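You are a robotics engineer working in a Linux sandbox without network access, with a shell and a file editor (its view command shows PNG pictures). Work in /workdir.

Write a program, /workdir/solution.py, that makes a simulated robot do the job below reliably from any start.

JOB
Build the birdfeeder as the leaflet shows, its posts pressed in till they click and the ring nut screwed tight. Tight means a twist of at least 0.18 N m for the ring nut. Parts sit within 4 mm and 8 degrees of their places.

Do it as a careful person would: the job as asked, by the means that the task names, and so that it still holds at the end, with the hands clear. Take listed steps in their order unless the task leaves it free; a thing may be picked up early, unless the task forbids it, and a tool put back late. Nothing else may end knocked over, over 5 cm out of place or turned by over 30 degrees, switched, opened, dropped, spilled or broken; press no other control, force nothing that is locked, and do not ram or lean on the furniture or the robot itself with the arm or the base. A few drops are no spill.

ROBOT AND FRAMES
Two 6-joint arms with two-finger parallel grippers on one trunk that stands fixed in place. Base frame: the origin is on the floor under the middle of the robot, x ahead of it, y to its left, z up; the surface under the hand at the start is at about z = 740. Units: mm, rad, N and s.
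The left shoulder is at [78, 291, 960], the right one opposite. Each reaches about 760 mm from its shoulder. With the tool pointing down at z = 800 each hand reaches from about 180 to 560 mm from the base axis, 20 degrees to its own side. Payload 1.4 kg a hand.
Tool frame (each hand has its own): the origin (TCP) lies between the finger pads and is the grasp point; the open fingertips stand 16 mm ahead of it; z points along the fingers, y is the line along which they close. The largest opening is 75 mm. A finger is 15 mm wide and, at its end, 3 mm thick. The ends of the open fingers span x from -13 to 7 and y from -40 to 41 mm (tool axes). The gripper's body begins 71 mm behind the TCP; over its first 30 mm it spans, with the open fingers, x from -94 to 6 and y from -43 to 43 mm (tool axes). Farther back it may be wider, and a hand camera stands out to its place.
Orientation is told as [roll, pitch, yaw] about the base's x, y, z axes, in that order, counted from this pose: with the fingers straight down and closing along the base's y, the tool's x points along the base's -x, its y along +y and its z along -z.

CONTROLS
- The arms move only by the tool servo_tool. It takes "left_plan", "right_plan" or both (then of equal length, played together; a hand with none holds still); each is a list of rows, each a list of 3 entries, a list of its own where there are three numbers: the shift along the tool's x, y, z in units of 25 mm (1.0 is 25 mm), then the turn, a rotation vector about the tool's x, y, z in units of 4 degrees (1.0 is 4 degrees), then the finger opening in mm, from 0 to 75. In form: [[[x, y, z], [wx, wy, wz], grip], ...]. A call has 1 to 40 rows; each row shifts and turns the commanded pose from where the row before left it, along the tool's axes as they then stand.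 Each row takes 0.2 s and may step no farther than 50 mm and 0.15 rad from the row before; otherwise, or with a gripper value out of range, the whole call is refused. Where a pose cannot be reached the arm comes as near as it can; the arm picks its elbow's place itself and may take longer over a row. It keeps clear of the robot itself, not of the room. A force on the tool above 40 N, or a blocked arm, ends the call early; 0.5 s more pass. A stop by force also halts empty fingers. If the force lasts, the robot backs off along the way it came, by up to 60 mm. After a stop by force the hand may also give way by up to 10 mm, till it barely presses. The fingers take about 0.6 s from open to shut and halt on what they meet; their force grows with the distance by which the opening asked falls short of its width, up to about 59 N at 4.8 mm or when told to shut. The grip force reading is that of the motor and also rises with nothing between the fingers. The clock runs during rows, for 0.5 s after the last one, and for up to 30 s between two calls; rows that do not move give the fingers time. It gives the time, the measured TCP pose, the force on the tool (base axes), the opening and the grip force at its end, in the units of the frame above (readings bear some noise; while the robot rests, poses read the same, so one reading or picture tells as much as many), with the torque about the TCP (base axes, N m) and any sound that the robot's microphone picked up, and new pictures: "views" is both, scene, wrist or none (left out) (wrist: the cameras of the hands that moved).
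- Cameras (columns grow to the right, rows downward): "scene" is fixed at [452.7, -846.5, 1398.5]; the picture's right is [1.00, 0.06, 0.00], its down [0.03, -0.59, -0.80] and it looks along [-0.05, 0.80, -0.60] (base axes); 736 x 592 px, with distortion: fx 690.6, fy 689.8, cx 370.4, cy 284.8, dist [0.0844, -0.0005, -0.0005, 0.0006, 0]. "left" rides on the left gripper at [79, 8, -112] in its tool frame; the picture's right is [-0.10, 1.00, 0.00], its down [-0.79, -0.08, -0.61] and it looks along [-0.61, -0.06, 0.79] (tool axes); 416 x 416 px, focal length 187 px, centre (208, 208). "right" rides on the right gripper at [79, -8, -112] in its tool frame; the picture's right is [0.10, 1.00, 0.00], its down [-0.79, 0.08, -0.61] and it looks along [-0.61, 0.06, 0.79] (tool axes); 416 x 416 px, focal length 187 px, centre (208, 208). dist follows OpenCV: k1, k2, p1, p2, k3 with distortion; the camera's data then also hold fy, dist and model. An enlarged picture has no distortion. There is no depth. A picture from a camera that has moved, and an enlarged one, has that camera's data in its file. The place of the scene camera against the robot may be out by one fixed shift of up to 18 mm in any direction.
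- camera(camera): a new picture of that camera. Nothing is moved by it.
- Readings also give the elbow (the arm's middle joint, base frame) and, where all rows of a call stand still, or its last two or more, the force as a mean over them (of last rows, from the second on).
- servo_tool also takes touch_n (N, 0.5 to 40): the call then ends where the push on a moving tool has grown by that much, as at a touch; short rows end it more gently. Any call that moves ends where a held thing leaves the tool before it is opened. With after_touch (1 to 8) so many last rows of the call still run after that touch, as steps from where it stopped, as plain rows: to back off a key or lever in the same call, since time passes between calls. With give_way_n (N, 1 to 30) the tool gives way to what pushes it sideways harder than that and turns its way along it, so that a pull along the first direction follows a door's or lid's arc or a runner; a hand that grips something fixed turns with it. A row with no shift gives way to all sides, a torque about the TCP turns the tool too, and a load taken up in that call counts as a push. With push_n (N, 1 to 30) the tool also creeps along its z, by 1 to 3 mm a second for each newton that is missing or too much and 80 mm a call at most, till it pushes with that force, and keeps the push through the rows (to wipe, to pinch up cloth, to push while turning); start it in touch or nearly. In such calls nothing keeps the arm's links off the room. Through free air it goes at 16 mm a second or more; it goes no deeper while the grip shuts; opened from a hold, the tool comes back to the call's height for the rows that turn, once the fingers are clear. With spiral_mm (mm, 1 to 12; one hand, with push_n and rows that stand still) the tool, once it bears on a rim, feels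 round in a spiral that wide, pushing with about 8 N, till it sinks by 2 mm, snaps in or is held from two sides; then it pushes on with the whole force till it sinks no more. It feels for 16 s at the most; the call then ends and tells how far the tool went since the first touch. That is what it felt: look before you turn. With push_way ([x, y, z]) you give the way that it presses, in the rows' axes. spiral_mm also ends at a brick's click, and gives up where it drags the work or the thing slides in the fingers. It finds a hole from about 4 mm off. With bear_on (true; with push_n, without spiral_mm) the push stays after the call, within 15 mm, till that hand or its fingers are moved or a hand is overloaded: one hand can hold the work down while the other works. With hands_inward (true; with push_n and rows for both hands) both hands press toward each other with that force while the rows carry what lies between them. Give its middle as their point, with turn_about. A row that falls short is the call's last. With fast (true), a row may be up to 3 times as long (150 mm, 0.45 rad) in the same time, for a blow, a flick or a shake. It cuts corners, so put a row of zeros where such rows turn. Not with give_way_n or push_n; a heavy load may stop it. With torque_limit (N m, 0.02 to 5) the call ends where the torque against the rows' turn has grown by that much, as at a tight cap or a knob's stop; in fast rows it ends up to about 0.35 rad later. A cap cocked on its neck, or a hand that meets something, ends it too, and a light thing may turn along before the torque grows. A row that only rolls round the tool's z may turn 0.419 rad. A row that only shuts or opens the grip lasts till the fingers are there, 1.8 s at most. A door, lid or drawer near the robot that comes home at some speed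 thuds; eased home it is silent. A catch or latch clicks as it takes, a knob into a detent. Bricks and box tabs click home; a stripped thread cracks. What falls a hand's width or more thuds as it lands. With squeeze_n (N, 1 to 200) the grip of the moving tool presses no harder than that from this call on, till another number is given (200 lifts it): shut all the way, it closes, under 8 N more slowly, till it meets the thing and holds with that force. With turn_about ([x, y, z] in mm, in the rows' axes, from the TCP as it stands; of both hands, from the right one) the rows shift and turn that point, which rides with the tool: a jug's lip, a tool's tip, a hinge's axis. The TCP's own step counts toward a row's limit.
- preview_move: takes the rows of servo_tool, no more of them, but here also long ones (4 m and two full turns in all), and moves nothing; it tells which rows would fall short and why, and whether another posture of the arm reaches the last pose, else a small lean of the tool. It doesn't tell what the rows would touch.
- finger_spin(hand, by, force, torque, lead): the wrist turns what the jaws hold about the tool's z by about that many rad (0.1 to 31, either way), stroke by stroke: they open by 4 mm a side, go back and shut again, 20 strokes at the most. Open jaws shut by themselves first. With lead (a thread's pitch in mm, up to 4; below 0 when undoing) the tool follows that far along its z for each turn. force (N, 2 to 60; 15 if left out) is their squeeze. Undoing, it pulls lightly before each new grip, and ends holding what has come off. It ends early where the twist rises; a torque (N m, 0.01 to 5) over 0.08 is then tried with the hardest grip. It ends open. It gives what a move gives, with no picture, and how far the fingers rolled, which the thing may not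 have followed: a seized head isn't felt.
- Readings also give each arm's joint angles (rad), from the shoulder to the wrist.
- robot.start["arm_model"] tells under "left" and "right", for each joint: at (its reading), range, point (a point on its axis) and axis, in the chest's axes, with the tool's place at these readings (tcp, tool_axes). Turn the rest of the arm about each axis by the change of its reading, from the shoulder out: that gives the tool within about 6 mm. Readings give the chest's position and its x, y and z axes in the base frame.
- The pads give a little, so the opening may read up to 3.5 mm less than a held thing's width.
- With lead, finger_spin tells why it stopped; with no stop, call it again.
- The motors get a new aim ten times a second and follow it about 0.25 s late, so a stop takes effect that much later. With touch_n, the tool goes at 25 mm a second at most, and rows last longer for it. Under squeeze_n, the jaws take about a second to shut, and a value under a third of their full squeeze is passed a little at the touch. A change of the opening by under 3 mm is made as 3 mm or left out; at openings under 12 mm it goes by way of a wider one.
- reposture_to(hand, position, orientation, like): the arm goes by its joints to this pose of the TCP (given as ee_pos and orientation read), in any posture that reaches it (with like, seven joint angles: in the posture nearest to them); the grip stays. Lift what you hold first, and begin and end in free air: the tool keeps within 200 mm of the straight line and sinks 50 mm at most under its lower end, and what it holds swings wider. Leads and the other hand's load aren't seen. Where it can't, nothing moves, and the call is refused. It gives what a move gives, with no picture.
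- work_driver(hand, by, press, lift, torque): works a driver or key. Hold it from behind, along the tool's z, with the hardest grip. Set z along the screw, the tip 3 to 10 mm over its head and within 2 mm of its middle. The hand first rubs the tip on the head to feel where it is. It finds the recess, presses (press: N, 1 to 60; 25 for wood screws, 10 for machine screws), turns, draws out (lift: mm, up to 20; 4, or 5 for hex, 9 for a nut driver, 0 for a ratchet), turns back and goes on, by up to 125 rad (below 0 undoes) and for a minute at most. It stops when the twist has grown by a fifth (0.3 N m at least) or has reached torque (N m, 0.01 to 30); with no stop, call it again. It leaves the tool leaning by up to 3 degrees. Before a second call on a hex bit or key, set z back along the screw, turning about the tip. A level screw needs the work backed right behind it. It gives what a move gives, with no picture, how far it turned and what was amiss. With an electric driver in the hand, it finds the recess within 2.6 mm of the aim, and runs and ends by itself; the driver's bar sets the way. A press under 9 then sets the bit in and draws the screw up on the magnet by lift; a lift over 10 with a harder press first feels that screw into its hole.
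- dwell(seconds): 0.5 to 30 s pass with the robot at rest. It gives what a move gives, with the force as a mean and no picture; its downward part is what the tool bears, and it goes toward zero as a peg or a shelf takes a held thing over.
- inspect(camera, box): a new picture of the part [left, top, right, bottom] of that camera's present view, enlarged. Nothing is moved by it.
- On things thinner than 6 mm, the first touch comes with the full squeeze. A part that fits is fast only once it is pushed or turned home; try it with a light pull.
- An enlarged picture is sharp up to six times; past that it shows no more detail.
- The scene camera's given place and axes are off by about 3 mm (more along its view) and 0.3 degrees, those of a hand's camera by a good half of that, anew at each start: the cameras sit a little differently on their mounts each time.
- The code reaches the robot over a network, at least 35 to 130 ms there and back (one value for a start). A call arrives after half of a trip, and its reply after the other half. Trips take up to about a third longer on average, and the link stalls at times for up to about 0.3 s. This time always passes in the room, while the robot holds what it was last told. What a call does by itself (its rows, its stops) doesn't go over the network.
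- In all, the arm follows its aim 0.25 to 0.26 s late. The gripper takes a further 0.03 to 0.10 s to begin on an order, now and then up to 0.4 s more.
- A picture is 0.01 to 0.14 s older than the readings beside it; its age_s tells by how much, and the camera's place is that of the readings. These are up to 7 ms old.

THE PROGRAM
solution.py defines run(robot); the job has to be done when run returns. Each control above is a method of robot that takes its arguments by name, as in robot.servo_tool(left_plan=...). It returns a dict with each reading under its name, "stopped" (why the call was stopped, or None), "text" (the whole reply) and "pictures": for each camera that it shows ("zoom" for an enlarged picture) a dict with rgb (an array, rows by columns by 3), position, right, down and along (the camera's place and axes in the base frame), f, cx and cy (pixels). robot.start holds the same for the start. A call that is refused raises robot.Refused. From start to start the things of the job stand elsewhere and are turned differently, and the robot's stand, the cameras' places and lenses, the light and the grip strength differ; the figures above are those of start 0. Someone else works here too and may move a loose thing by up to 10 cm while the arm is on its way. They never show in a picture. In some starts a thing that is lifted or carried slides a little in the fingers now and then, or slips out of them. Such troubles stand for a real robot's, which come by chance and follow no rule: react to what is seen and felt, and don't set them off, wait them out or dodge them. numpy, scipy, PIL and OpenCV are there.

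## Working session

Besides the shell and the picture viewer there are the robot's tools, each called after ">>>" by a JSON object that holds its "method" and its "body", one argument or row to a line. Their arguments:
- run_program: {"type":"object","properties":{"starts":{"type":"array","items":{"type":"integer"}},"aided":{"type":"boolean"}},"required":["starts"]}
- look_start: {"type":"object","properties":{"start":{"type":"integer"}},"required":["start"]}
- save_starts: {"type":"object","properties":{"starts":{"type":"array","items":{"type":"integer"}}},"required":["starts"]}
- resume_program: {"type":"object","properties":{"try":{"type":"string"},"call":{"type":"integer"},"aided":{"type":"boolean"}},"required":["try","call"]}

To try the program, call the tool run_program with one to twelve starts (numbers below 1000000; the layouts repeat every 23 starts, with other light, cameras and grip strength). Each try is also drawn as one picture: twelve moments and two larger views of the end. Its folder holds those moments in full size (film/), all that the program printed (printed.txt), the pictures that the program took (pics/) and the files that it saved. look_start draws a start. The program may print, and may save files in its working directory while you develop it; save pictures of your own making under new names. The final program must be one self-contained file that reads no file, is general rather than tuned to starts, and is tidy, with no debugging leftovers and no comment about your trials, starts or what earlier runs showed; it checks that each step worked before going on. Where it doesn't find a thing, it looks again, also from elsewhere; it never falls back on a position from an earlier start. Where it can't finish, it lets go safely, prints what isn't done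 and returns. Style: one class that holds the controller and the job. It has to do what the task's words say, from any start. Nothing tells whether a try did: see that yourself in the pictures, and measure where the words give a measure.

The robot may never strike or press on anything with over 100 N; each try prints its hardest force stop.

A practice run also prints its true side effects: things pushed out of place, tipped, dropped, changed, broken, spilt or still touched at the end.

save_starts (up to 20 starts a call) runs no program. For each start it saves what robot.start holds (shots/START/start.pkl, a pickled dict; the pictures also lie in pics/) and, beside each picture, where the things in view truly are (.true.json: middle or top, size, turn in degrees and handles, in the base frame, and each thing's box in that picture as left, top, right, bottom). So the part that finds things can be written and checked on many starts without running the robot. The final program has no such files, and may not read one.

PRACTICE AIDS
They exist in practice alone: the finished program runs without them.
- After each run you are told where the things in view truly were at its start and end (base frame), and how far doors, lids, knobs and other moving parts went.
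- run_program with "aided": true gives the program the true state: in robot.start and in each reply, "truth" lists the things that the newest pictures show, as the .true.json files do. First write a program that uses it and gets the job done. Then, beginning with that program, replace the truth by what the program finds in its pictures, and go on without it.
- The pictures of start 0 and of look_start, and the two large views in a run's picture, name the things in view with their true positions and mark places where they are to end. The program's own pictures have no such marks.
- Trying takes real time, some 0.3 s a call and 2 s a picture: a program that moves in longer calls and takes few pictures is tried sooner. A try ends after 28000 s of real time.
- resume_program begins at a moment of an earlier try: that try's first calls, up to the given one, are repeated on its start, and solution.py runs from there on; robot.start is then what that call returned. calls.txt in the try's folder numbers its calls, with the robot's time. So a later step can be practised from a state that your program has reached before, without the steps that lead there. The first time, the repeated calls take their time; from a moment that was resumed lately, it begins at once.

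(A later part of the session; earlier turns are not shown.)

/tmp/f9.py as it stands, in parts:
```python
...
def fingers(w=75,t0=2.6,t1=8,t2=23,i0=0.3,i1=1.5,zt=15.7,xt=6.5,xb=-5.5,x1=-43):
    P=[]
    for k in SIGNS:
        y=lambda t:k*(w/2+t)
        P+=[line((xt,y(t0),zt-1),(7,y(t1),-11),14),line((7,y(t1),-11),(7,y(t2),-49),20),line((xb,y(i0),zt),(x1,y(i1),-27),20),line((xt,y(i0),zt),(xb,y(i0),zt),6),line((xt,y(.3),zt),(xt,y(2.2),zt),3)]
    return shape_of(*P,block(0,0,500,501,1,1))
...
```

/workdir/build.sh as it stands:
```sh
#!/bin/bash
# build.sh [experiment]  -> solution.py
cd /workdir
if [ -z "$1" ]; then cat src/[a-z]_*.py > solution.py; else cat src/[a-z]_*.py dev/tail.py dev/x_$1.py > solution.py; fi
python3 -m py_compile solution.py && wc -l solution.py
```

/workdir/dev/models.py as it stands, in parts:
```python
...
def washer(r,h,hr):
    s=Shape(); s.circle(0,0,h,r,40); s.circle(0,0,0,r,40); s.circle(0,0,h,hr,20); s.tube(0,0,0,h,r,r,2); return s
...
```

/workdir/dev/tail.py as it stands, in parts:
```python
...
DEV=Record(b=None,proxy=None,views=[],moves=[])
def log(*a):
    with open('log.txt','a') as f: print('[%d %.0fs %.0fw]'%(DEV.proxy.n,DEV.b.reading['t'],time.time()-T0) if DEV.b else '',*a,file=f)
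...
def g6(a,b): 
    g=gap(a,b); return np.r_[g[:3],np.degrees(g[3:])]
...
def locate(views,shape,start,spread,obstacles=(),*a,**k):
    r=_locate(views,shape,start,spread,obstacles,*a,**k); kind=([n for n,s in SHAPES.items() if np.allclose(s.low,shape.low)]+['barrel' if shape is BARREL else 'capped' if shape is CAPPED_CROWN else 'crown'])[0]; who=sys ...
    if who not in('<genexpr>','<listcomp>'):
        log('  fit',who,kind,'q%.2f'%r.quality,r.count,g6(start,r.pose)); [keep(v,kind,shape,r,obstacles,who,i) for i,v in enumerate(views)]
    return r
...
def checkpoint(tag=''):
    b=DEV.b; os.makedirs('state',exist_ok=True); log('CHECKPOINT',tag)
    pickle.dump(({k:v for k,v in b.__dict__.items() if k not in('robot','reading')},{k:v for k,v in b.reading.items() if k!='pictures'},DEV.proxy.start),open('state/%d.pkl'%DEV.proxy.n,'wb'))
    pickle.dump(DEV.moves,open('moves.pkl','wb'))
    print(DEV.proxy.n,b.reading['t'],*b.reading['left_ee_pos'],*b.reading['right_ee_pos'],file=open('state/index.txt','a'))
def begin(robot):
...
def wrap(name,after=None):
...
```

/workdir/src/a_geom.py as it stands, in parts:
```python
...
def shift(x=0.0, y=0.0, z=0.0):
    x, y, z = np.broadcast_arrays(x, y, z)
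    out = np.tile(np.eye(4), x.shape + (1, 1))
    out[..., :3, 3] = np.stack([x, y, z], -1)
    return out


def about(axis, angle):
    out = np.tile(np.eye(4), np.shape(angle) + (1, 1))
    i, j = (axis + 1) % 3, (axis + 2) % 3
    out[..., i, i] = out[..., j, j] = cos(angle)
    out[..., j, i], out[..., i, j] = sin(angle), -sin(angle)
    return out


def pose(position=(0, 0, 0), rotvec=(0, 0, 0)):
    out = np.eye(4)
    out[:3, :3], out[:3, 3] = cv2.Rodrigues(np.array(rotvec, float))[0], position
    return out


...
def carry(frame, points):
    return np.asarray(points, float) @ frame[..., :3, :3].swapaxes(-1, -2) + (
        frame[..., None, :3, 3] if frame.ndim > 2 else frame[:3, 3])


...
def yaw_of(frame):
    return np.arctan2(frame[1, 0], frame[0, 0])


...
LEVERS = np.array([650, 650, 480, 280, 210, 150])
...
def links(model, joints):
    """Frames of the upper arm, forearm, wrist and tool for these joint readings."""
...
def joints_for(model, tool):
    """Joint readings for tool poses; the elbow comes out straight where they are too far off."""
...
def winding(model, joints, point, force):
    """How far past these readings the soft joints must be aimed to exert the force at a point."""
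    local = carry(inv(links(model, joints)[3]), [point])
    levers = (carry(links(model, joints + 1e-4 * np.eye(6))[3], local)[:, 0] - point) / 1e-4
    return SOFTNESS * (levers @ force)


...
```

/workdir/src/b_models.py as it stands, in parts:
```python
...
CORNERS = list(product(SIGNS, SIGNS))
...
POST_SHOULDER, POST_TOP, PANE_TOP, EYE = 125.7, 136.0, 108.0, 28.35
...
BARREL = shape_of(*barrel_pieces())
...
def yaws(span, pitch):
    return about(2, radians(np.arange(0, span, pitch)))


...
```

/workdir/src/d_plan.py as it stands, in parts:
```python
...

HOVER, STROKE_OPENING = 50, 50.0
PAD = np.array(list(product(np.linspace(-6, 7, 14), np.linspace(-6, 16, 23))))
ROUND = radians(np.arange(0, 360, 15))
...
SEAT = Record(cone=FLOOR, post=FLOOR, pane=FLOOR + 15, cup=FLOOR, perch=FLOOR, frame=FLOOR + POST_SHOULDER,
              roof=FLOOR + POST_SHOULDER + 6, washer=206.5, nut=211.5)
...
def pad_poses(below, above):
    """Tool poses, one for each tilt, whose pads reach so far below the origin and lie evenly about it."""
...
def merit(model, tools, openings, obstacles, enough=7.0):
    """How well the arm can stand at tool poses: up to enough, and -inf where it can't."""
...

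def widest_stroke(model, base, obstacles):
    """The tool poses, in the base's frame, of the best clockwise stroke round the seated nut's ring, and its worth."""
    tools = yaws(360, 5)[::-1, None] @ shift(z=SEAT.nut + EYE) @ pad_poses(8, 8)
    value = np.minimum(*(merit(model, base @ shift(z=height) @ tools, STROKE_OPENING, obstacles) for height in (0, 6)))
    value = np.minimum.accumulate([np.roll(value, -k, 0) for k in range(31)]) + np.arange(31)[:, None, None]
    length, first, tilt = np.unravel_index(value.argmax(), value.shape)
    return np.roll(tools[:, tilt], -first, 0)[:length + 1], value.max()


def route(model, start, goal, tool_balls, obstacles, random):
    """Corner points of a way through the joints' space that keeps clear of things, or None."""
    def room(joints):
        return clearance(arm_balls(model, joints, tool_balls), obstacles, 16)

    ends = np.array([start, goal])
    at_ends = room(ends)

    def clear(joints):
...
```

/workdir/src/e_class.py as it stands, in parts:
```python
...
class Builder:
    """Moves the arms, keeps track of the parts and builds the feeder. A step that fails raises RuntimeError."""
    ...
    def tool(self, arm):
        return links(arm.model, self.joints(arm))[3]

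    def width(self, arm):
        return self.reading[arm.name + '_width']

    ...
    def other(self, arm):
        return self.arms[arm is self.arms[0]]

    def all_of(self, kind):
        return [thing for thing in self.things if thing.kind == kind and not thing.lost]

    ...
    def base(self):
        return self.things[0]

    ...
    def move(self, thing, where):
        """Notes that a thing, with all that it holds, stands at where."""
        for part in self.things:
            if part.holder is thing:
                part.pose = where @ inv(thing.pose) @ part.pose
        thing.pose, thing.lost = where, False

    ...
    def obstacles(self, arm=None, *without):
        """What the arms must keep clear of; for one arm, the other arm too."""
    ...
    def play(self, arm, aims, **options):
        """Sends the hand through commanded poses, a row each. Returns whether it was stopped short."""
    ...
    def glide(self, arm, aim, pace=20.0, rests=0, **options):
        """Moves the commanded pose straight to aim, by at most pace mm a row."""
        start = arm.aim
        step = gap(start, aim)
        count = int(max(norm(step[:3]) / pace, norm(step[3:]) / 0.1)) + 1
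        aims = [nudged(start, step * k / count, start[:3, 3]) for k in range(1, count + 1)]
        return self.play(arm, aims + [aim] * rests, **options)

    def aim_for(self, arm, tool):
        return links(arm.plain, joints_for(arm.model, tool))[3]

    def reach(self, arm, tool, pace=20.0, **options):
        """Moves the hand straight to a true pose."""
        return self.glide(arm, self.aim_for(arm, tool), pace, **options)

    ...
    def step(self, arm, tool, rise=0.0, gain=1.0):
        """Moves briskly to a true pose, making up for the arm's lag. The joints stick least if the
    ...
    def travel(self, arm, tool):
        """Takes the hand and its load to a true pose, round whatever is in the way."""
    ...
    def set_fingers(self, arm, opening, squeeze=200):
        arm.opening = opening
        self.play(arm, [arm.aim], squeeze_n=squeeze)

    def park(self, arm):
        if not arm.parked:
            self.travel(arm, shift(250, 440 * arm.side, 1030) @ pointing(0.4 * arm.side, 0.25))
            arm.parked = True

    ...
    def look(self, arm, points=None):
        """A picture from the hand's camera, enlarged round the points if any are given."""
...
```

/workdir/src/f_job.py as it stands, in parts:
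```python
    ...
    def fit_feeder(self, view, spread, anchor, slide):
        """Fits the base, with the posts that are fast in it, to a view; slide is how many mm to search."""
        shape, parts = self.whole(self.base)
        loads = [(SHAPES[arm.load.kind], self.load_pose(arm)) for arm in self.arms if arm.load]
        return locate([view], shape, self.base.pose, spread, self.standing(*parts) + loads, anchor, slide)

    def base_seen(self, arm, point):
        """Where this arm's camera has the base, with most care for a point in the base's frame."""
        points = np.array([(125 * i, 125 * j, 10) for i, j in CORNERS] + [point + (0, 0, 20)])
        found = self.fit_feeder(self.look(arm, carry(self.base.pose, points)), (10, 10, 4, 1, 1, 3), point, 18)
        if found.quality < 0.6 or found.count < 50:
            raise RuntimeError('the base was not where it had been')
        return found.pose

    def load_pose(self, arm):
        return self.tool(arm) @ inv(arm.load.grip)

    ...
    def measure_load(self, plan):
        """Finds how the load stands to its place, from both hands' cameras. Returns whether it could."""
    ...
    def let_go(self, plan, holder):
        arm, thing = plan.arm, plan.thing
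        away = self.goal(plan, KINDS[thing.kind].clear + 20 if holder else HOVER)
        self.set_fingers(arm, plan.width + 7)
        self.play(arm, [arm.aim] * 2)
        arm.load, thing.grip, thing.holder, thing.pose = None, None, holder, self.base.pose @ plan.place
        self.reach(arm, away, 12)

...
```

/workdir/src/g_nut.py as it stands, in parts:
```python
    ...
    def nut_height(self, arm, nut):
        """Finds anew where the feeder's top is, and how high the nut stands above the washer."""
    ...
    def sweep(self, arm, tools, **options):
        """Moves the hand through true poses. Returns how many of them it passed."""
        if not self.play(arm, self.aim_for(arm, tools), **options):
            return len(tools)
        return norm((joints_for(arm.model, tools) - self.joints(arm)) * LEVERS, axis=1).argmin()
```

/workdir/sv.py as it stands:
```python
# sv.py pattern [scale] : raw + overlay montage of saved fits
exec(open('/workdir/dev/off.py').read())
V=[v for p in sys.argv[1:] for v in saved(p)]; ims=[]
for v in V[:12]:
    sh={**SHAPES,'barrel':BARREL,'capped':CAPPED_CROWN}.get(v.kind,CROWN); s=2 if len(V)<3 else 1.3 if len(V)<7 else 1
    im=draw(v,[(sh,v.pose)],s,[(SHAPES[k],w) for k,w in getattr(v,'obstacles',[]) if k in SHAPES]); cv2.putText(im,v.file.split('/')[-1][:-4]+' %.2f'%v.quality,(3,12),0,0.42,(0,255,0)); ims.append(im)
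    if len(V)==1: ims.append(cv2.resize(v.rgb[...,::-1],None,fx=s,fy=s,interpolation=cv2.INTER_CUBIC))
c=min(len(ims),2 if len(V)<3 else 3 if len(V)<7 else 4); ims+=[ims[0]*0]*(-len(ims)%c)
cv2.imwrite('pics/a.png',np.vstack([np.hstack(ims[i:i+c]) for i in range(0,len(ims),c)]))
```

```bash
cd /workdir && cut -c1-230 runs/042_start0/log.txt | grep -v "CHECKP" | sed 's/ [0-9]*w\]/]/; s/  */ /g; s/fit fit_feeder//; s/TRUTH//' | tail -n +3
```

```text
[842 1168s]  capped q0.85 135 [-0.57 2.81 1.23 1.02 0.54 -1.63]
[844 1169s]  capped q0.87 123 [0.08 0.88 0.04 0.19 0. 0.29]
[844 1169s] h 5.56  {'roof': ([439.0, 99.0, 913.0], -91.0, 0), 'nut': ([439.0, 100.0, 979.0], 1.0, 0)}
[848 1178s] stroke 27 28 w 6.2 6.2 [ 0.02 -0.47 0.48] [-0.76 0.53 -0. ] [-0.48 -0.34 -0.41 0.4 0.31 0.25] T [-0.08, -0.11, 0.02] [-0.33, 0.03, 0.06] F [-5.2, 1.7, -0.5]
[852 1186s]  capped q0.87 126 [ 0.93 -1.83 -0.31 -0.01 -0.03 -0.09]
[852 1186s] h 5.38  {'roof': ([440.0, 98.0, 913.0], -91.0, 0), 'nut': ([440.0, 99.0, 979.0], -96.0, 0)}
[856 1196s] stroke 27 28 w 6.2 6.2 [0.23 0.22 0.99] [-0.18 1.44 0.23] [-1.12 -0.79 -0.08 0.29 0.29 0.3 ] T [-0.06, 0.06, -0.05] [-0.13, 0.03, 0.05] F [-5.6, 1.6, -0.2]
[860 1204s]  capped q0.83 119 [ 0.32 -0.53 0.25 -0.07 0.06 0.09]
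[860 1204s] h 4.53  {'roof': ([440.0, 98.0, 913.0], -91.0, 0), 'nut': ([440.0, 99.0, 978.0], 84.0, 0)}
[864 1213s] stroke 27 28 w 6.2 6.2 [ 0.32 -1.28 1.3 ] [-0.48 0.65 0.44] [-0.23 0.27 0.02 0.18 -0.11 0.37] T [-0.09, 0.19, -0.02] [-0.11, 0.21, 0.05] F [-3.7, 1.3, 0.4]
[868 1221s]  capped q0.80 115 [ 2.67 -2.15 0.46 -0.08 -0.26 -0.09]
[868 1221s] h 4.20  {'roof': ([442.0, 97.0, 913.0], -91.0, 0), 'nut': ([442.0, 97.0, 978.0], -96.0, 0)}
[872 1231s] stroke 27 28 w 6.2 6.2 [-1.19 1.36 -0.08] [-0.5 2.18 0.6 ] [ 0.09 -0.45 0.27 0.15 0.02 0.12] T [0.01, -0.11, 0.01] [-0.4, 0.14, 0.1] F [-0.9, 2.8, 0.0]
[876 1239s]  capped q0.66 93 [-0.84 -1.77 1. -0.03 0.18 -0.42]
[876 1239s] h 3.28  {'roof': ([444.0, 96.0, 913.0], -91.0, 0), 'nut': ([444.0, 97.0, 977.0], 84.0, 0)}
[880 1248s] stroke 27 28 w 6.2 6.2 [-0.85 0.55 -0.1 ] [-1.43 1.24 0.09] [ 4.26 1.6 -0.87 1.33 -1.15 0.69] T [0.07, -0.09, 0.03] [0.0, 0.0, 0.1] F [-4.9, 3.7, 0.3]
[884 1257s]  capped q0.64 96 [ 6.17 -2.48 -1.45 -0.1 -0. -0.68]
[884 1257s] h 3.02  {'roof': ([448.0, 92.0, 913.0], -92.0, 0), 'nut': ([447.0, 92.0, 977.0], -97.0, 0)}
[888 1266s] stroke 27 28 w 6.2 6.2 [-0.93 -0.13 1.12] [-0.82 0.88 1.5 ] [-0.89 -1.15 0.92 0.16 0.15 0.23] T [-0.05, 0.03, 0.0] [0.02, 0.08, 0.07] F [-5.8, 1.2, 0.6]
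[892 1275s]  capped q0.66 96 [ 1.21 -0.59 -0.24 0.01 -0.01 -0.08]
[892 1275s] h 2.50  {'roof': ([449.0, 90.0, 913.0], -92.0, 0), 'nut': ([449.0, 92.0, 976.0], 83.0, 0)}
[896 1284s] stroke 27 28 w 6.2 6.2 [0.35 1.68 0.54] [0.25 1.69 0.25] [-1.65 -1.63 -0.07 0.21 0.22 0.11] T [-0.02, 0.09, -0.02] [-0.08, 0.16, 0.05] F [-4.3, 0.8, 0.1]
[900 1293s]  capped q0.64 92 [-0.45 -0.3 0.08 -0.01 0.04 -0.02]
[900 1293s] h 2.02  {'roof': ([449.0, 90.0, 913.0], -92.0, 0), 'nut': ([449.0, 91.0, 976.0], -97.0, 0)}
[904 1302s] stroke 27 28 w 6.2 6.2 [-0.43 0.19 0.17] [-0.16 1.23 -0.24] [-1.36 -1.38 -0.68 0.43 -0.09 0.28] T [-0.02, -0.16, 0.01] [-0.17, 0.23, 0.04] F [-1.1, 1.2, 0.1]
[908 1310s]  capped q0.63 91 [ 0.66 -0.11 -0.23 0.02 -0.05 -0.08]
[908 1310s] h 1.59  {'roof': ([449.0, 90.0, 913.0], -92.0, 0), 'nut': ([449.0, 92.0, 975.0], 83.0, 0)}
[912 1320s] stroke 27 28 w 6.2 6.2 [-0.31 -0.1 1.62] [0.11 1.34 0.45] [-1.7 -1.87 -0.19 0.2 0.17 0.19] T [0.02, 0.03, -0.04] [-0.36, -0.08, 0.06] F [-7.4, 1.2, -0.8]
[916 1328s]  capped q0.61 87 [-0.03 -0.52 0.78 0.18 0.06 0.33]
[916 1328s] h 1.16  {'roof': ([450.0, 90.0, 913.0], -92.0, 0), 'nut': ([449.0, 90.0, 975.0], -97.0, 0)}
[920 1338s] stroke 27 28 w 6.2 6.2 [-0.95 -0.81 -0.6 ] [-0.58 0.42 -0.01] [-1.93 -1.36 -0.15 0.61 -0.13 0.21] T [-0.05, -0.11, -0.04] [-0.2, 0.19, -0.03] F [-2.6, 0.7, 0.6]
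[924 1346s]  capped q0.72 104 [-0.03 -1.6 0.02 -0.08 0.04 -0.08]
[924 1346s] h 0.66  {'roof': ([450.0, 89.0, 913.0], -92.0, 0), 'nut': ([449.0, 90.0, 974.0], 83.0, 0)}
[928 1356s] stroke 27 28 w 6.2 6.2 [-0.42 -0.26 1.47] [-1.12 1.16 0.82] [-1.82 -1.29 0.87 0.35 -0.22 0.24] T [0.03, 0.03, -0.05] [-0.24, -0.07, 0.06] F [-6.4, 2.6, -0.2]
[932 1364s]  capped q0.54 78 [ 0.71 -0.33 -0.29 -0.15 -0.07 -0.51]
[932 1364s] h 0.10  {'roof': ([450.0, 88.0, 913.0], -93.0, 0), 'nut': ([450.0, 88.0, 974.0], -97.0, 0)}
[936 1368s] reply {'stopped': 'stopped in row 26 (left hand): the torque grew by the amount asked; the commanded pose is now the measured one'} []
[936 1376s] stroke 24 28 w 6.2 6.2 [-0.24 0.92 -0.46] [-0.07 1.53 0.28] [-3.26 -2.14 -0.41 0.73 0.41 -3.29] T [0.04, -0.14, -0.04] [0.1, 0.09, -0.08] F [4.7, -0.2, 2.5]
[937 1376s] stop  {'roof': ([448.0, 87.0, 913.0], -93.0, 0), 'nut': ([448.0, 88.0, 973.0], 94.0, 0)}
```

```bash
cd /workdir && python3 sv.py '042_start0/v/0844*' '042_start0/v/0876*' '042_start0/v/0908*' '042_start0/v/0932*'; cat > dev/x_nut4.py <<'EOF'
def tr(b,tag):
    T={t['name'].split()[-1]:t for t in DEV.proxy.truth or []}
    log(tag,'TRUTH',{k:(v.get('centre'),v.get('yaw'),v.get('tilt')) for k,v in T.items() if k in('nut','roof')})
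def run(robot):
    b,resumed=begin(robot); p=b.p; arm=p.arm; nut=p.thing
    try:
        tools=widest_stroke(arm.model,b.base.pose,b.obstacles(None,nut))[0]
        for rep in range(2):
            h=b.nut_height(arm,nut); tr(b,'h %.2f'%h)
            W=b.base.pose@shift(z=h)@tools
            b.step(arm,W[0]); b.set_fingers(arm,0); b.play(arm,[arm.aim]); b.look(arm); tr(b,'shut w %.1f'%b.width(arm))
            for n in range(2,len(W),2):
                b.play(arm,b.aim_for(arm,W[[n-1,n,n,n]])); r=b.reading; b.look(arm)
                tr(b,'%d %s T %s F %s w %s %s'%(5*n,g6(W[n],b.tool(arm)).round(1),r[arm.name+'_torque'],r[arm.name+'_contact_force'],b.width(arm),r.get('heard')))
                if rep and n>=10: break
            b.set_fingers(arm,STROKE_OPENING); b.play(arm,[arm.aim]); b.sweep(arm,shift(z=3)@W[n::-1])
        b.reach(arm,shift(z=40)@b.tool(arm))
    except Exception: log(traceback.format_exc()); print('EXC'); checkpoint('exc')
EOF
./build.sh nut4
```

```text
1717 solution.py
```

View /workdir/pics/a.png

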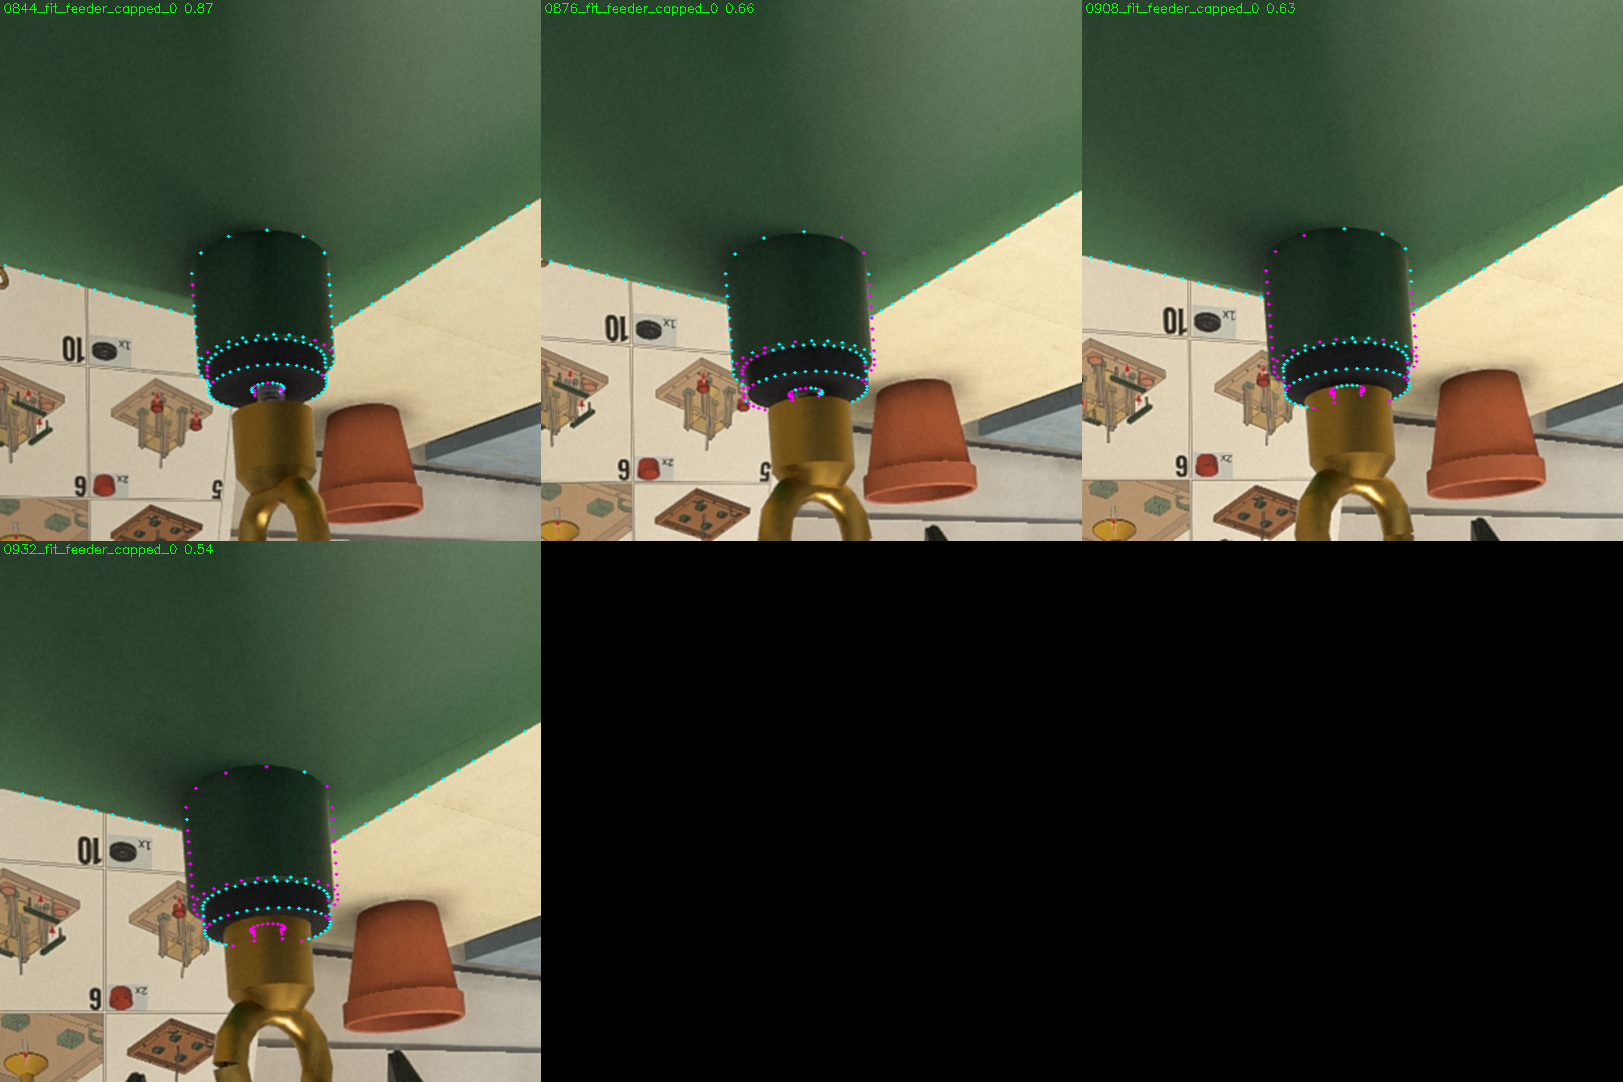

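>>> {"method": "resume_program", "body": {
  "try": "042_start0",
  "call": 932,
  "aided": true
}}

```text
start 0: the program ran to its end; ended at 1417 s after 56 calls; force stops 0; side effects: none; picture: runs/043_start0/film.png
truly, at the start (base frame, mm): birdfeeder base middle [435.0, 100.0, 851.0], turned -90.0 degrees; seed cone middle [310.0, 356.0, 761.0], turned 91.0 degrees; amber pane middle [468.0, -137.0, 798.0], turned -91.0 degrees; bird perch middle [251.0, -178.0, 761.0], turned -146.0 degrees; amber pane middle [467.0, -261.0, 798.0], turned -91.0 degrees; bird perch middle [589.0, 35.0, 761.0], turned -104.0 degrees; amber pane middle [416.0, -137.0, 798.0], turned -91.0 degrees; bird perch middle [252.0, 0.0, 761.0], turned -43.0 degrees; amber pane middle [415.0, -261.0, 798.0], turned -91.0 degrees; bird perch middle [654.0, -365.0, 761.0], turned -112.0 degrees; jelly cup middle [609.0, 178.0, 753.0], turned 144.0 degrees; jelly cup middle [259.0, 202.0, 753.0], turned -123.0 degrees; top frame middle [291.0, 491.0, 746.0], turned -169.0 degrees; birdfeeder roof middle [606.0, 424.0, 773.0], turned -77.0 degrees; roof washer middle [252.0, 98.0, 742.0], turned 177.0 degrees; corner post middle [526.0, -95.0, 812.0], turned -91.0 degrees
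truly, at the end (base frame, mm): birdfeeder base middle [456.0, 87.0, 851.0], turned -147.0 degrees; bird perch middle [514.0, -2.0, 769.0], turned -147.0 degrees; bird perch middle [367.0, 29.0, 769.0], turned 123.0 degrees; amber pane middle [481.0, 50.0, 818.0], turned -147.0 degrees; bird perch middle [545.0, 146.0, 769.0], turned -57.0 degrees; amber pane middle [419.0, 63.0, 818.0], turned 123.0 degrees; bird perch middle [398.0, 177.0, 769.0], turned -147.0 degrees; jelly cup middle [347.0, 111.0, 761.0], turned 135.0 degrees; birdfeeder roof middle [455.0, 87.0, 913.0], turned -147.0 degrees; roof washer middle [456.0, 87.0, 948.0], turned 165.0 degrees; corner post middle [518.0, 74.0, 816.0], turned 123.0 degrees; corner post middle [443.0, 25.0, 816.0], turned -57.0 degrees; corner post middle [394.0, 101.0, 816.0], turned -146.0 degrees; ring nut middle [456.0, 87.0, 973.0], turned 0.0 degrees; parts holder middle [418.0, -207.0, 749.0], turned -91.0 degrees; leaflet middle [796.0, 79.0, 873.0], turned -77.0 degrees
```

```bash
cd /workdir && cut -c1-230 runs/043_start0/log.txt | grep -v "CHECKP" | sed 's/ [0-9]*w\]/]/; s/  */ /g; s/fit fit_feeder//; s/TRUTH//; s/\.0,/,/g' | tail -n +2
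```

```text
[933 1364s]  capped q0.54 78 [ 0.2 0.32 -0.18 -0.01 0.01 -0.05]
[933 1364s] h 0.10  {'roof': ([450, 88, 913.0], -93, 0), 'nut': ([450, 88, 974.0], -97, 0)}
[938 1369s] shut w 6.2  {'roof': ([449, 88, 913.0], -93, 0), 'nut': ([449, 89, 974.0], -138, 0)}
[940 1371s] 10 [-3.2 -2.8 -1.1 -0. 0.1 0.4] T [-0.16, 0.27, 0.03] F [4.2, -2.5, 0.2] w 6.2 None  {'roof': ([447, 86, 913.0], -93, 0), 'nut': ([447, 86, 974.0], -148, 0)}
[942 1372s] 20 [-3.6 -3.4 -0.9 -0.1 0.2 0.3] T [0.01, 0.12, -0.01] F [4.6, -2.3, 0.8] w 6.2 None  {'roof': ([446, 86, 913.0], -94, 0), 'nut': ([446, 86, 974.0], -158, 0)}
[944 1374s] 30 [-3.3 -3.2 -1.4 -0.1 0.3 -0.1] T [0.1, 0.09, 0.02] F [5, -3.6, -0.3] w 6.2 None  {'roof': ([446, 86, 913.0], -94, 0), 'nut': ([446, 86, 973.0], -168, 0)}
[946 1376s] 40 [-3.1 -3.3 -1.1 -0.1 0.3 0.3] T [0.09, 0.05, 0.02] F [3.8, -2.7, 0.6] w 6.2 None  {'roof': ([446, 86, 913.0], -94, 0), 'nut': ([446, 86, 973.0], -178, 0)}
[948 1377s] 50 [-3.2 -3. -1.3 -0. 0.4 0.5] T [-0.01, -0.13, 0.05] F [2.9, -2, 0.7] w 6.2 None  {'roof': ([446, 85, 913.0], -94, 0), 'nut': ([445, 86, 973.0], 172, 0)}
[950 1379s] 60 [-3.8 -3.9 -1.3 0. 0.3 0.5] T [0.19, 0.46, 0.07] F [5.3, -3.3, -0.5] w 6.2 None  {'roof': ([445, 85, 913.0], -94, 0), 'nut': ([445, 86, 973.0], 163, 0)}
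[952 1380s] 70 [-2.9 -3.1 -1.3 -0. 0.3 0.1] T [0.28, 0.47, 0.08] F [4, -3.1, 1.1] w 6.2 None  {'roof': ([445, 86, 913.0], -94, 0), 'nut': ([445, 86, 973.0], 152, 0)}
[954 1382s] 80 [-3.8 -2.4 -1.5 0.1 0.4 0.1] T [-0.05, -0.16, 0.1] F [0.4, -1.9, -0.3] w 6.2 None  {'roof': ([444, 86, 913.0], -94, 0), 'nut': ([444, 87, 973.0], 142, 0)}
[956 1383s] 90 [-3.7 -2.9 -1.6 -0. 0.5 0.2] T [-0.21, -0.4, 0.11] F [-5.9, 1.2, 1.1] w 6.2 None  {'roof': ([445, 86, 913.0], -94, 0), 'nut': ([444, 87, 973.0], 132, 0)}
[958 1385s] 100 [-3.4 -2.4 -1.7 0. 0.5 0.3] T [-0.09, -0.28, 0.16] F [-4.6, 0.3, -0.1] w 6.2 None  {'roof': ([445, 87, 913.0], -94, 0), 'nut': ([445, 88, 973.0], 122, 0)}
[960 1386s] 110 [-3.2 -2.9 -1.9 0.2 0.5 0.3] T [-0.38, -0.33, 0.09] F [-5.2, 1.6, 1.1] w 6.2 None  {'roof': ([446, 87, 913.0], -95, 0), 'nut': ([446, 88, 973.0], 113, 0)}
[962 1388s] 120 [-2.9 -2.5 -1.7 0.3 0.6 0.7] T [-0.15, -0.25, 0.15] F [-5.4, -0.1, 0.7] w 6.2 None  {'roof': ([446, 87, 913.0], -95, 0), 'nut': ([446, 88, 973.0], 103, 0)}
[964 1390s] 130 [-2.3 -2.4 -1.7 0.5 0.3 0.6] T [-0.13, -0.14, 0.22] F [-4.2, -0.4, 0.5] w 6.2 None  {'roof': ([447, 88, 913.0], -95, 0), 'nut': ([447, 89, 973.0], 93, 0)}
[966 1391s] 140 [-0.2 -2.8 -1.6 0.7 -0.1 0.3] T [-0.05, 0.09, 0.19] F [-3.4, -2.2, -0.3] w 6.2 None  {'roof': ([450, 88, 913.0], -97, 0), 'nut': ([450, 89, 973.0], 83, 0)}
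[970 1400s]  capped q0.70 80 [-1.39 -1.21 -0.07 0.09 0.17 -0. ]
[970 1400s] h -0.63  {'roof': ([450, 88, 913.0], -97, 0), 'nut': ([450, 89, 973.0], 83, 0)}
[974 1403s] shut w 6.2  {'roof': ([455, 90, 913.0], -103, 0), 'nut': ([456, 91, 973.0], 46, 0)}
[976 1405s] 10 [-1.8 -6.6 -0.3 -2. -1.2 1. ] T [-0.14, -0.09, 0.34] F [2.5, -4, 0.7] w 6.2 None  {'roof': ([454, 86, 913.0], -112, 0), 'nut': ([455, 87, 973.0], 38, 0)}
[978 1406s] 20 [-1.7 -4.5 -0.2 -2.2 -1.5 1.8] T [-0.35, 0.08, 0.5] F [4.1, -3, 0.5] w 6.4 None  {'roof': ([455, 88, 913.0], -119, 0), 'nut': ([456, 88, 973.0], 30, 0)}
[980 1408s] 30 [-2.9 -1.3 -0.3 -1.9 -0.7 2.4] T [-0.4, 0.05, 0.5] F [3.2, -1, 0.3] w 6.4 None  {'roof': ([455, 90, 913.0], -128, 0), 'nut': ([456, 91, 974.0], 20, 0)}
[982 1409s] 40 [-2. -0.9 -0.8 -2.1 -0.5 3.1] T [-0.35, 0.21, 0.51] F [4, -1.6, -0.6] w 6.4 None  {'roof': ([456, 90, 913.0], -136, 0), 'nut': ([457, 90, 973.0], 11, 0)}
[984 1411s] 50 [-2.2 -1.6 -0.9 -1.7 0.3 2.7] T [-0.2, 0.12, 0.48] F [2.6, -2.7, 0.7] w 6.2 None  {'roof': ([455, 87, 913.0], -147, 0), 'nut': ([456, 87, 973.0], 0, 0)}
```

```bash
cd /workdir && python3 - <<'EOF'
p='src/d_plan.py'; s=open(p).read()
a=s.index('def widest_stroke'); e=s.index('def route(model')
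s=s[:a]+'''def widest_stroke(model, foot, obstacles):
    """The worth of the best clockwise stroke round the ring of the nut on the rod, and its tool poses from the nut's foot."""
    tools = yaws(360, 5)[::-1, None] @ shift(z=EYE) @ pad_poses(8, 8)
    value = np.minimum(*(merit(model, shift(*foot + (0, 0, z)) @ tools, STROKE_OPENING, obstacles) for z in (0, 8)))
    value = np.minimum.accumulate([np.roll(value, -k, 0) for k in range(31)]) + np.arange(31)[:, None, None]
    length, first, tilt = np.unravel_index(value.argmax(), value.shape)
    return value.max(), np.roll(tools[:, tilt], -first, 0)[:length + 1]


'''+s[e:]
s=s.replace("HOVER, STROKE_OPENING = 50, 50.0\n","HOVER, STROKE_OPENING, TWIST = 50, 50.0, 0.33\n")
open(p,'w').write(s)
EOF
cat > src/g_nut.py <<'EOF'

    # ------------------------------------------------------------ screwing the nut

    def nut_height(self, arm, nut):
        """Finds anew where the feeder's top is, and how high the nut stands above the washer."""
        seat = np.array([0, 0, SEAT.nut])
        view = self.look(arm, carry(self.base.pose, [seat + (30 * i, 30 * j, z) for i, j in CORNERS for z in (-40, 25)]))
        found = self.fit_feeder(view, (4, 4, 2, 0.7, 0.7, 3), seat, 8)
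        if found.quality < 0.4:
            raise RuntimeError('the roof cannot be made out')
        self.move(self.base, found.pose)
        found = max((locate([view], BARREL, self.base.pose @ shift(z=SEAT.nut + height), (0.7, 0.7, 2, 1, 1, 0.1),
                            [], np.zeros(3), 1) for height in (0, 3, 6)), key=lambda result: result.count * result.quality)
        if found.quality < 0.5:
            raise RuntimeError('the nut is not on the rod')
        nut.pose = found.pose
        return (inv(self.base.pose) @ nut.pose)[2, 3] - SEAT.nut

    def follow(self, arm, joints, **options):
        return self.play(arm, links(arm.plain, np.array(joints))[3], **options)

    def twist(self, arm):
        return self.reading[arm.name + '_torque'][2]

    def rehearse(self, arm, joints):
        """Makes a stroke with open fingers. Returns, along it, the joints' lag and the twist that friction feigns."""
        lags, twists = [np.zeros(6)], []
        for aim in joints:
            self.follow(arm, [aim + lags[-1]])
            lags.append(aim + lags[-1] - self.joints(arm))
            twists.append(self.twist(arm))
        return np.array(lags[1:]), np.array(twists)

    def tighten(self, arm, nut, aims, twists):
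        """Turns on step by step, pressing the feeder onto the table. Returns whether the twist was reached."""
        self.set_fingers(arm, 0)
        felt = [0]
        for aim, friction in zip(aims, twists):
            self.follow(arm, [aim + winding(arm.model, aim, nut.pose[:3, 3], (0, 0, -7))])
            felt.append(self.twist(arm) - friction)
            if min(felt[-2:]) > TWIST:
                return True
        return False

    def screw(self, nut):
        """Screws the nut down and tight, stroke by stroke."""
        foot = carry(self.base.pose, (0, 0, SEAT.nut))
        (_, tools), arm = max(((widest_stroke(arm.model, foot, self.obstacles(None, nut)), arm) for arm in self.arms),
                              key=lambda option: option[0][0])
        self.park(self.other(arm))
        arm.opening = STROKE_OPENING
        self.travel(arm, shift(*foot + (0, 0, 40)) @ tools[0])
        self.move(self.base, self.base_seen(arm, np.array([0, 0, SEAT.nut])))
        self.reach(arm, shift(*nut.pose[:3, 3] + (0, 0, 3)) @ tools[0], 12)
        self.nut_height(arm, nut)
        joints = joints_for(arm.model, shift(*nut.pose[:3, 3]) @ tools)
        lags, twists = self.rehearse(arm, joints)
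        tight = snug = False
        for _ in range(45):
            self.set_fingers(arm, STROKE_OPENING)
            self.follow(arm, joints[norm((joints - self.joints(arm)) * LEVERS, axis=1).argmin()::-1])
            height = self.nut_height(arm, nut)
            if tight:
                break
            joints = joints_for(arm.model, shift(*nut.pose[:3, 3]) @ tools)
            self.follow(arm, (joints + lags)[:2])
            self.set_fingers(arm, 0, 15)
            if snug or height < 0.3:
                tight = self.tighten(arm, nut, (joints + lags)[2:], twists[2:])
                self.glide(arm, arm.read, 5)
            else:
                snug = self.follow(arm, (joints + lags)[2:], torque_limit=0.25)
        self.reach(arm, shift(z=45) @ self.tool(arm), 12)
        if not tight or height > 0.8:
            raise RuntimeError('the nut is not screwed down tight')
EOF
cat > dev/x_nut5.py <<'EOF'
def tr(b,tag):
    T={t['name'].split()[-1]:t for t in DEV.proxy.truth or []}
    log(tag,{k:(v.get('centre'),v.get('yaw'),v.get('tilt')) for k,v in T.items() if k in('nut','roof')})
_nh=Builder.nut_height
def nh(b,arm,nut):
    h=_nh(b,arm,nut); tr(b,'h %.2f'%h); checkpoint('stroke'); return h
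Builder.nut_height=nh
_fo=Builder.follow
def fo(b,arm,joints,**k):
    r=_fo(b,arm,joints,**k); who=sys._getframe(1).f_code.co_name
    if who!='rehearse' and b.width(arm)<35: log('  ',who,r,'w',b.width(arm),'Tz',b.twist(arm),'F',b.reading[arm.name+'_contact_force'])
    return r
Builder.follow=fo
wrap('rehearse',lambda b,r,*a:log('twists',r[1],'\nlags',(r[0][::4]*1000).round().astype(int).tolist()))
def run(robot):
    b,resumed=begin(robot); p=b.p; arm=p.arm; nut=p.thing
    try:
        a=arm.aim; b.glide(arm,shift(z=7)@a,3); b.measure_load(p); b.glide(arm,a,3); b.measure_load(p)
        p.place=inv(b.base.pose)@b.load_pose(arm); p.place=shift(z=SEAT.nut+5.7)@about(2,yaw_of(p.place))
        b.let_go(p,b.base); b.p=None; b.look(b.other(arm)); tr(b,'released')
        b.screw(nut); checkpoint('screwed')
    except Exception: log(traceback.format_exc()); print('EXC'); checkpoint('exc')
EOF
./build.sh nut5
```

```text
1774 solution.py
```

>>> {"method": "resume_program", "body": {
  "try": "040_start0",
  "call": 824,
  "aided": true
}}

```text
start 0: the program ran to its end; ended at 1449 s after 137 calls; force stops 0; side effects: none; picture: runs/044_start0/film.png
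truly, at the start (base frame, mm): birdfeeder base middle [435.0, 100.0, 851.0], turned -90.0 degrees; seed cone middle [310.0, 356.0, 761.0], turned 91.0 degrees; amber pane middle [468.0, -137.0, 798.0], turned -91.0 degrees; bird perch middle [251.0, -178.0, 761.0], turned -146.0 degrees; amber pane middle [467.0, -261.0, 798.0], turned -91.0 degrees; bird perch middle [589.0, 35.0, 761.0], turned -104.0 degrees; amber pane middle [416.0, -137.0, 798.0], turned -91.0 degrees; bird perch middle [252.0, 0.0, 761.0], turned -43.0 degrees; amber pane middle [415.0, -261.0, 798.0], turned -91.0 degrees; bird perch middle [654.0, -365.0, 761.0], turned -112.0 degrees; jelly cup middle [609.0, 178.0, 753.0], turned 144.0 degrees; jelly cup middle [259.0, 202.0, 753.0], turned -123.0 degrees; top frame middle [291.0, 491.0, 746.0], turned -169.0 degrees; birdfeeder roof middle [606.0, 424.0, 773.0], turned -77.0 degrees; roof washer middle [252.0, 98.0, 742.0], turned 177.0 degrees; corner post middle [526.0, -95.0, 812.0], turned -91.0 degrees
truly, at the end (base frame, mm): birdfeeder base middle [440.0, 99.0, 851.0], turned -92.0 degrees; seed cone middle [440.0, 99.0, 769.0], turned 164.0 degrees; bird perch middle [548.0, 95.0, 769.0], turned -92.0 degrees; bird perch middle [436.0, -8.0, 769.0], turned 178.0 degrees; amber pane middle [438.0, 54.0, 818.0], turned 178.0 degrees; bird perch middle [333.0, 103.0, 769.0], turned -92.0 degrees; jelly cup middle [365.0, 180.0, 761.0], turned 100.0 degrees; jelly cup middle [358.0, 24.0, 761.0], turned -173.0 degrees; birdfeeder roof middle [440.0, 98.0, 913.0], turned -92.0 degrees; roof washer middle [440.0, 98.0, 948.0], turned -140.0 degrees; corner post middle [484.0, 52.0, 816.0], turned -2.0 degrees; corner post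 middle [394.0, 56.0, 816.0], turned -91.0 degrees; ring nut middle [440.0, 99.0, 973.0], turned 80.0 degrees; parts holder middle [420.0, -199.0, 749.0], turned -91.0 degrees; leaflet middle [796.0, 79.0, 873.0], turned -77.0 degrees
```

```bash
cd /workdir && cut -c1-330 runs/044_start0/log.txt | grep -v "CHECKP\|measure_load $\|let_go" | sed 's/ [0-9]*w\]/]/; s/  */ /g; s/fit fit_feeder//; s/TRUTH//; s/\.0,/,/g; s/^\[[0-9]* [0-9]*s\]//; s/tighten False w/t/' | tail -n +2 | awk '/^ t /{printf "%s(%s,%s,%s) ", $4,$6,$7,$8; next} /capped/{printf "%s ", $2; next} {print}'
```

```text
 glide<run [ 0.77 -0.91 8.02] rot [ 0.45 1.17 -0.95] F [0.2, 2.4, -2.7] lag [0.52 1.94 2.61] w 28.5
q0.80 q0.92  fit fit_grip nut q0.72 106 [-0.11 -0.05 0.41 0.04 -0.31 -0.12]
 seen True [-0.17 0.02 5.82] rot [ 0.5 0.85 -0.87] F [0.2, 2.4, -2.7] lag [0.22 2.59 3.75] w 28.5
 glide<run [-1.54 0.23 5.98] rot [ 0.77 0.52 -0.71] F [0.7, 0.9, 4.2] lag [ 0.12 1.44 -3.19] w 28.5
q0.84 q0.91  fit fit_grip nut q0.72 105 [-0. 0.01 -0.12 0.04 0.3 0.1 ]
 seen True [-0.21 0.07 5.81] rot [ 0.59 0.86 -0.73] F [0.7, 0.9, 4.2] lag [-0.05 1.68 -2.25] w 28.5
 -> None
 released {'roof': ([439, 100, 913.0], -91, 0), 'nut': ([438, 101, 979.0], 120, 0)}
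q0.84 q0.83  h 6.05 {'roof': ([439, 100, 913.0], -91, 0), 'nut': ([438, 101, 979.0], 120, 0)}
 rehearse left 
 twists [ 0.03 -0.02 0.02 0.02 0.1 0.03 0.07 0.05 -0.01 0. 0.07 0.08 0.05 0.05 0.07 0.05 0.06 0.03 -0.01 0.07 0.04 0.06 0.03 0.05 0.05 0.06 0.03 0.05] 
lags [[-3, -5, 10, -3, 0, 1], [-7, -6, 7, -6, -5, -13], [-6, -3, 5, -4, -2, -10], [-6, -4, 6, -6, 1, -10], [-4, 0, -1, 12, 4, -9], [-7, 0, 2, 7, -7, -7], [-6, -1, 2, 5, -3, -4]]
q0.84  h 6.02 {'roof': ([439, 100, 913.0], -91, 0), 'nut': ([438, 101, 979.0], 120, 0)}
 screw False w 28.8 Tz 0.06 F [-4.8, -0.6, 0.9]
q0.81  h 5.60 {'roof': ([439, 100, 913.0], -91, 0), 'nut': ([439, 100, 979.0], -10, 0)}
 screw False w 6.7 Tz 0.06 F [2.6, 0.6, 3.6]
q0.84  h 5.54 {'roof': ([439, 100, 913.0], -91, 0), 'nut': ([439, 100, 979.0], -94, 0)}
 screw False w 6.2 Tz 0.03 F [-6.3, 1.3, 0.8]
q0.85  h 4.85 {'roof': ([440, 100, 913.0], -91, 0), 'nut': ([440, 101, 978.0], 86, 0)}
 screw False w 6.7 Tz 0.04 F [-5.9, 0, 0.2]
q0.86  h 4.30 {'roof': ([440, 99, 913.0], -91, 0), 'nut': ([440, 100, 978.0], -94, 0)}
 screw False w 6.2 Tz 0.06 F [-6.3, 0.4, 0.1]
q0.84  h 3.83 {'roof': ([440, 99, 913.0], -91, 0), 'nut': ([440, 100, 977.0], 86, 0)}
 screw False w 6.4 Tz 0.07 F [-6.3, -1.1, -0.4]
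q0.84  h 3.36 {'roof': ([441, 99, 913.0], -91, 0), 'nut': ([440, 99, 977.0], -94, 0)}
 screw False w 6.2 Tz 0.03 F [-5.7, -0.1, 1.0]
q0.85  h 2.76 {'roof': ([440, 99, 913.0], -91, 0), 'nut': ([440, 100, 976.0], 85, 0)}
 screw False w 6.7 Tz 0.07 F [-7.7, -0.2, -0.4]
q0.81  h 2.27 {'roof': ([441, 98, 913.0], -91, 0), 'nut': ([441, 99, 976.0], -94, 0)}
 screw False w 6.2 Tz 0.11 F [-7.2, -1.1, -0.5]
q0.86  h 1.83 {'roof': ([441, 98, 913.0], -91, 0), 'nut': ([441, 99, 975.0], 85, 0)}
 screw False w 6.2 Tz 0.04 F [-6.8, -1.2, 0.6]
q0.84  h 1.35 {'roof': ([441, 97, 913.0], -91, 0), 'nut': ([441, 98, 975.0], -95, 0)}
 screw False w 6.7 Tz 0.05 F [-7.1, -1.1, 0.2]
q0.85  h 0.83 {'roof': ([441, 97, 913.0], -91, 0), 'nut': ([441, 98, 974.0], 85, 0)}
 screw False w 6.9 Tz 0.05 F [-7.5, -2.9, 0.4]
q0.83  h 0.36 {'roof': ([441, 97, 913.0], -91, 0), 'nut': ([441, 97, 974.0], -94, 0)}
 reply {'stopped': 'stopped in row 24 (left hand): the torque grew by the amount asked; the commanded pose is now the measured one'} []
 screw True w 7.1 Tz 0.14 F [2.5, 0.2, 1.8]
q0.80  h 0.17 {'roof': ([441, 97, 913.0], -92, 0), 'nut': ([440, 99, 973.0], 105, 0)}
0.35([0.8,,-4.7,,6.4]) 0.44([1.4,,-6.3,,6.2]) 0.4([0.6,,-6,,5.4]) 0.54([1.9,,-5.2,,5.2]) 0.48([0.8,,-5.3,,6.4]) q0.87  h 0.20 {'roof': ([440, 98, 913.0], -92, 0), 'nut': ([440, 99, 973.0], 80, 0)}
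```

```bash
cd /workdir && grep CHECKP runs/044_start0/log.txt | tail -3; sed -n '1,/^def run/p' dev/x_nut5.py | head -n -1 > dev/x_nut6.py; cat >> dev/x_nut6.py <<'EOF'
TWIST=1.3
_w=winding
def winding(m,j,p,f): return _w(m,j,p,np.array(f)*2.5)
def run(robot):
    b,resumed=begin(robot); nut=b.all_of('nut')[0]; arm=b.arms[0]
    try:
        tools=widest_stroke(arm.model,nut.pose[:3,3],b.obstacles(None,nut))[1]
        joints=joints_for(arm.model,shift(*nut.pose[:3,3])@tools); b.follow(arm,joints[:2]); b.set_fingers(arm,0,15)
        b.tighten(arm,nut,joints[2:],np.zeros(40)); b.look(arm); tr(b,'end')
    except Exception: log(traceback.format_exc()); print('EXC'); checkpoint('exc')
EOF
./build.sh nut6
```

```text
[948 1433s 799w] CHECKPOINT stroke
[960 1447s 846w] CHECKPOINT stroke
[961 1449s 848w] CHECKPOINT screwed
1776 solution.py
```

>>> {"method": "resume_program", "body": {
  "try": "044_start0",
  "call": 960,
  "aided": true
}}

```text
start 0: the program ran to its end; ended at 1452 s after 4 calls; force stops 0; side effects: birds nut is still touched; picture: runs/045_start0/film.png
truly, at the start (base frame, mm): birdfeeder base middle [435.0, 100.0, 851.0], turned -90.0 degrees; seed cone middle [310.0, 356.0, 761.0], turned 91.0 degrees; amber pane middle [468.0, -137.0, 798.0], turned -91.0 degrees; bird perch middle [251.0, -178.0, 761.0], turned -146.0 degrees; amber pane middle [467.0, -261.0, 798.0], turned -91.0 degrees; bird perch middle [589.0, 35.0, 761.0], turned -104.0 degrees; amber pane middle [416.0, -137.0, 798.0], turned -91.0 degrees; bird perch middle [252.0, 0.0, 761.0], turned -43.0 degrees; amber pane middle [415.0, -261.0, 798.0], turned -91.0 degrees; bird perch middle [654.0, -365.0, 761.0], turned -112.0 degrees; jelly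 cup middle [609.0, 178.0, 753.0], turned 144.0 degrees; jelly cup middle [259.0, 202.0, 753.0], turned -123.0 degrees; top frame middle [291.0, 491.0, 746.0], turned -169.0 degrees; birdfeeder roof middle [606.0, 424.0, 773.0], turned -77.0 degrees; roof washer middle [252.0, 98.0, 742.0], turned 177.0 degrees; corner post middle [526.0, -95.0, 812.0], turned -91.0 degrees
truly, at the end (base frame, mm): birdfeeder base middle [441.0, 99.0, 851.0], turned -99.0 degrees; seed cone middle [441.0, 99.0, 769.0], turned 157.0 degrees; bird perch middle [547.0, 82.0, 769.0], turned -99.0 degrees; bird perch middle [424.0, -7.0, 769.0], turned 171.0 degrees; amber pane middle [485.0, 91.0, 818.0], turned -100.0 degrees; amber pane middle [433.0, 55.0, 818.0], turned 171.0 degrees; bird perch middle [335.0, 116.0, 769.0], turned -99.0 degrees; jelly cup middle [376.0, 189.0, 761.0], turned 93.0 degrees; jelly cup middle [350.0, 34.0, 761.0], turned -180.0 degrees; birdfeeder roof middle [441.0, 98.0, 913.0], turned -99.0 degrees; roof washer middle [441.0, 98.0, 948.0], turned -147.0 degrees; corner post middle [493.0, 136.0, 816.0], turned 171.0 degrees; corner post middle [478.0, 47.0, 816.0], turned -10.0 degrees; corner post middle [389.0, 62.0, 816.0], turned -98.0 degrees; ring nut middle [442.0, 99.0, 973.0], turned 38.0 degrees; parts holder middle [420.0, -199.0, 749.0], turned -91.0 degrees
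EXC
```

```bash
cd /workdir && cut -c1-230 runs/045_start0/log.txt | tail -22
```

```text
[960 1447s 777w] resumed 044_start0 960 1446.9 [array([-0.3,  0.1, -0.8]), array([-0.2, -0.1,  0.1])]
[964 1452s 789w] Traceback (most recent call last):
  File "solution.py", line 1775, in run
    b.tighten(arm,nut,joints[2:],np.zeros(40)); b.look(arm); tr(b,'end')
    ~~~~~~~~~^^^^^^^^^^^^^^^^^^^^^^^^^^^^^^^^^
  File "solution.py", line 1605, in tighten
    self.follow(arm, [aim + winding(arm.model, aim, nut.pose[:3, 3], (0, 0, -7))])
    ~~~~~~~~~~~^^^^^^^^^^^^^^^^^^^^^^^^^^^^^^^^^^^^^^^^^^^^^^^^^^^^^^^^^^^^^^^^^^^
  File "solution.py", line 1762, in fo
    r=_fo(b,arm,joints,**k); who=sys._getframe(1).f_code.co_name
  File "solution.py", line 1586, in follow
    return self.play(arm, links(arm.plain, np.array(joints))[3], **options)
           ~~~~~~~~~^^^^^^^^^^^^^^^^^^^^^^^^^^^^^^^^^^^^^^^^^^^^^^^^^^^^^^^
  File "solution.py", line 1053, in play
    raise RuntimeError(str(refusal)) from None
RuntimeError: row 1 steps farther than a row can; nothing moved

[964 1452s 789w] CHECKPOINT exc
```

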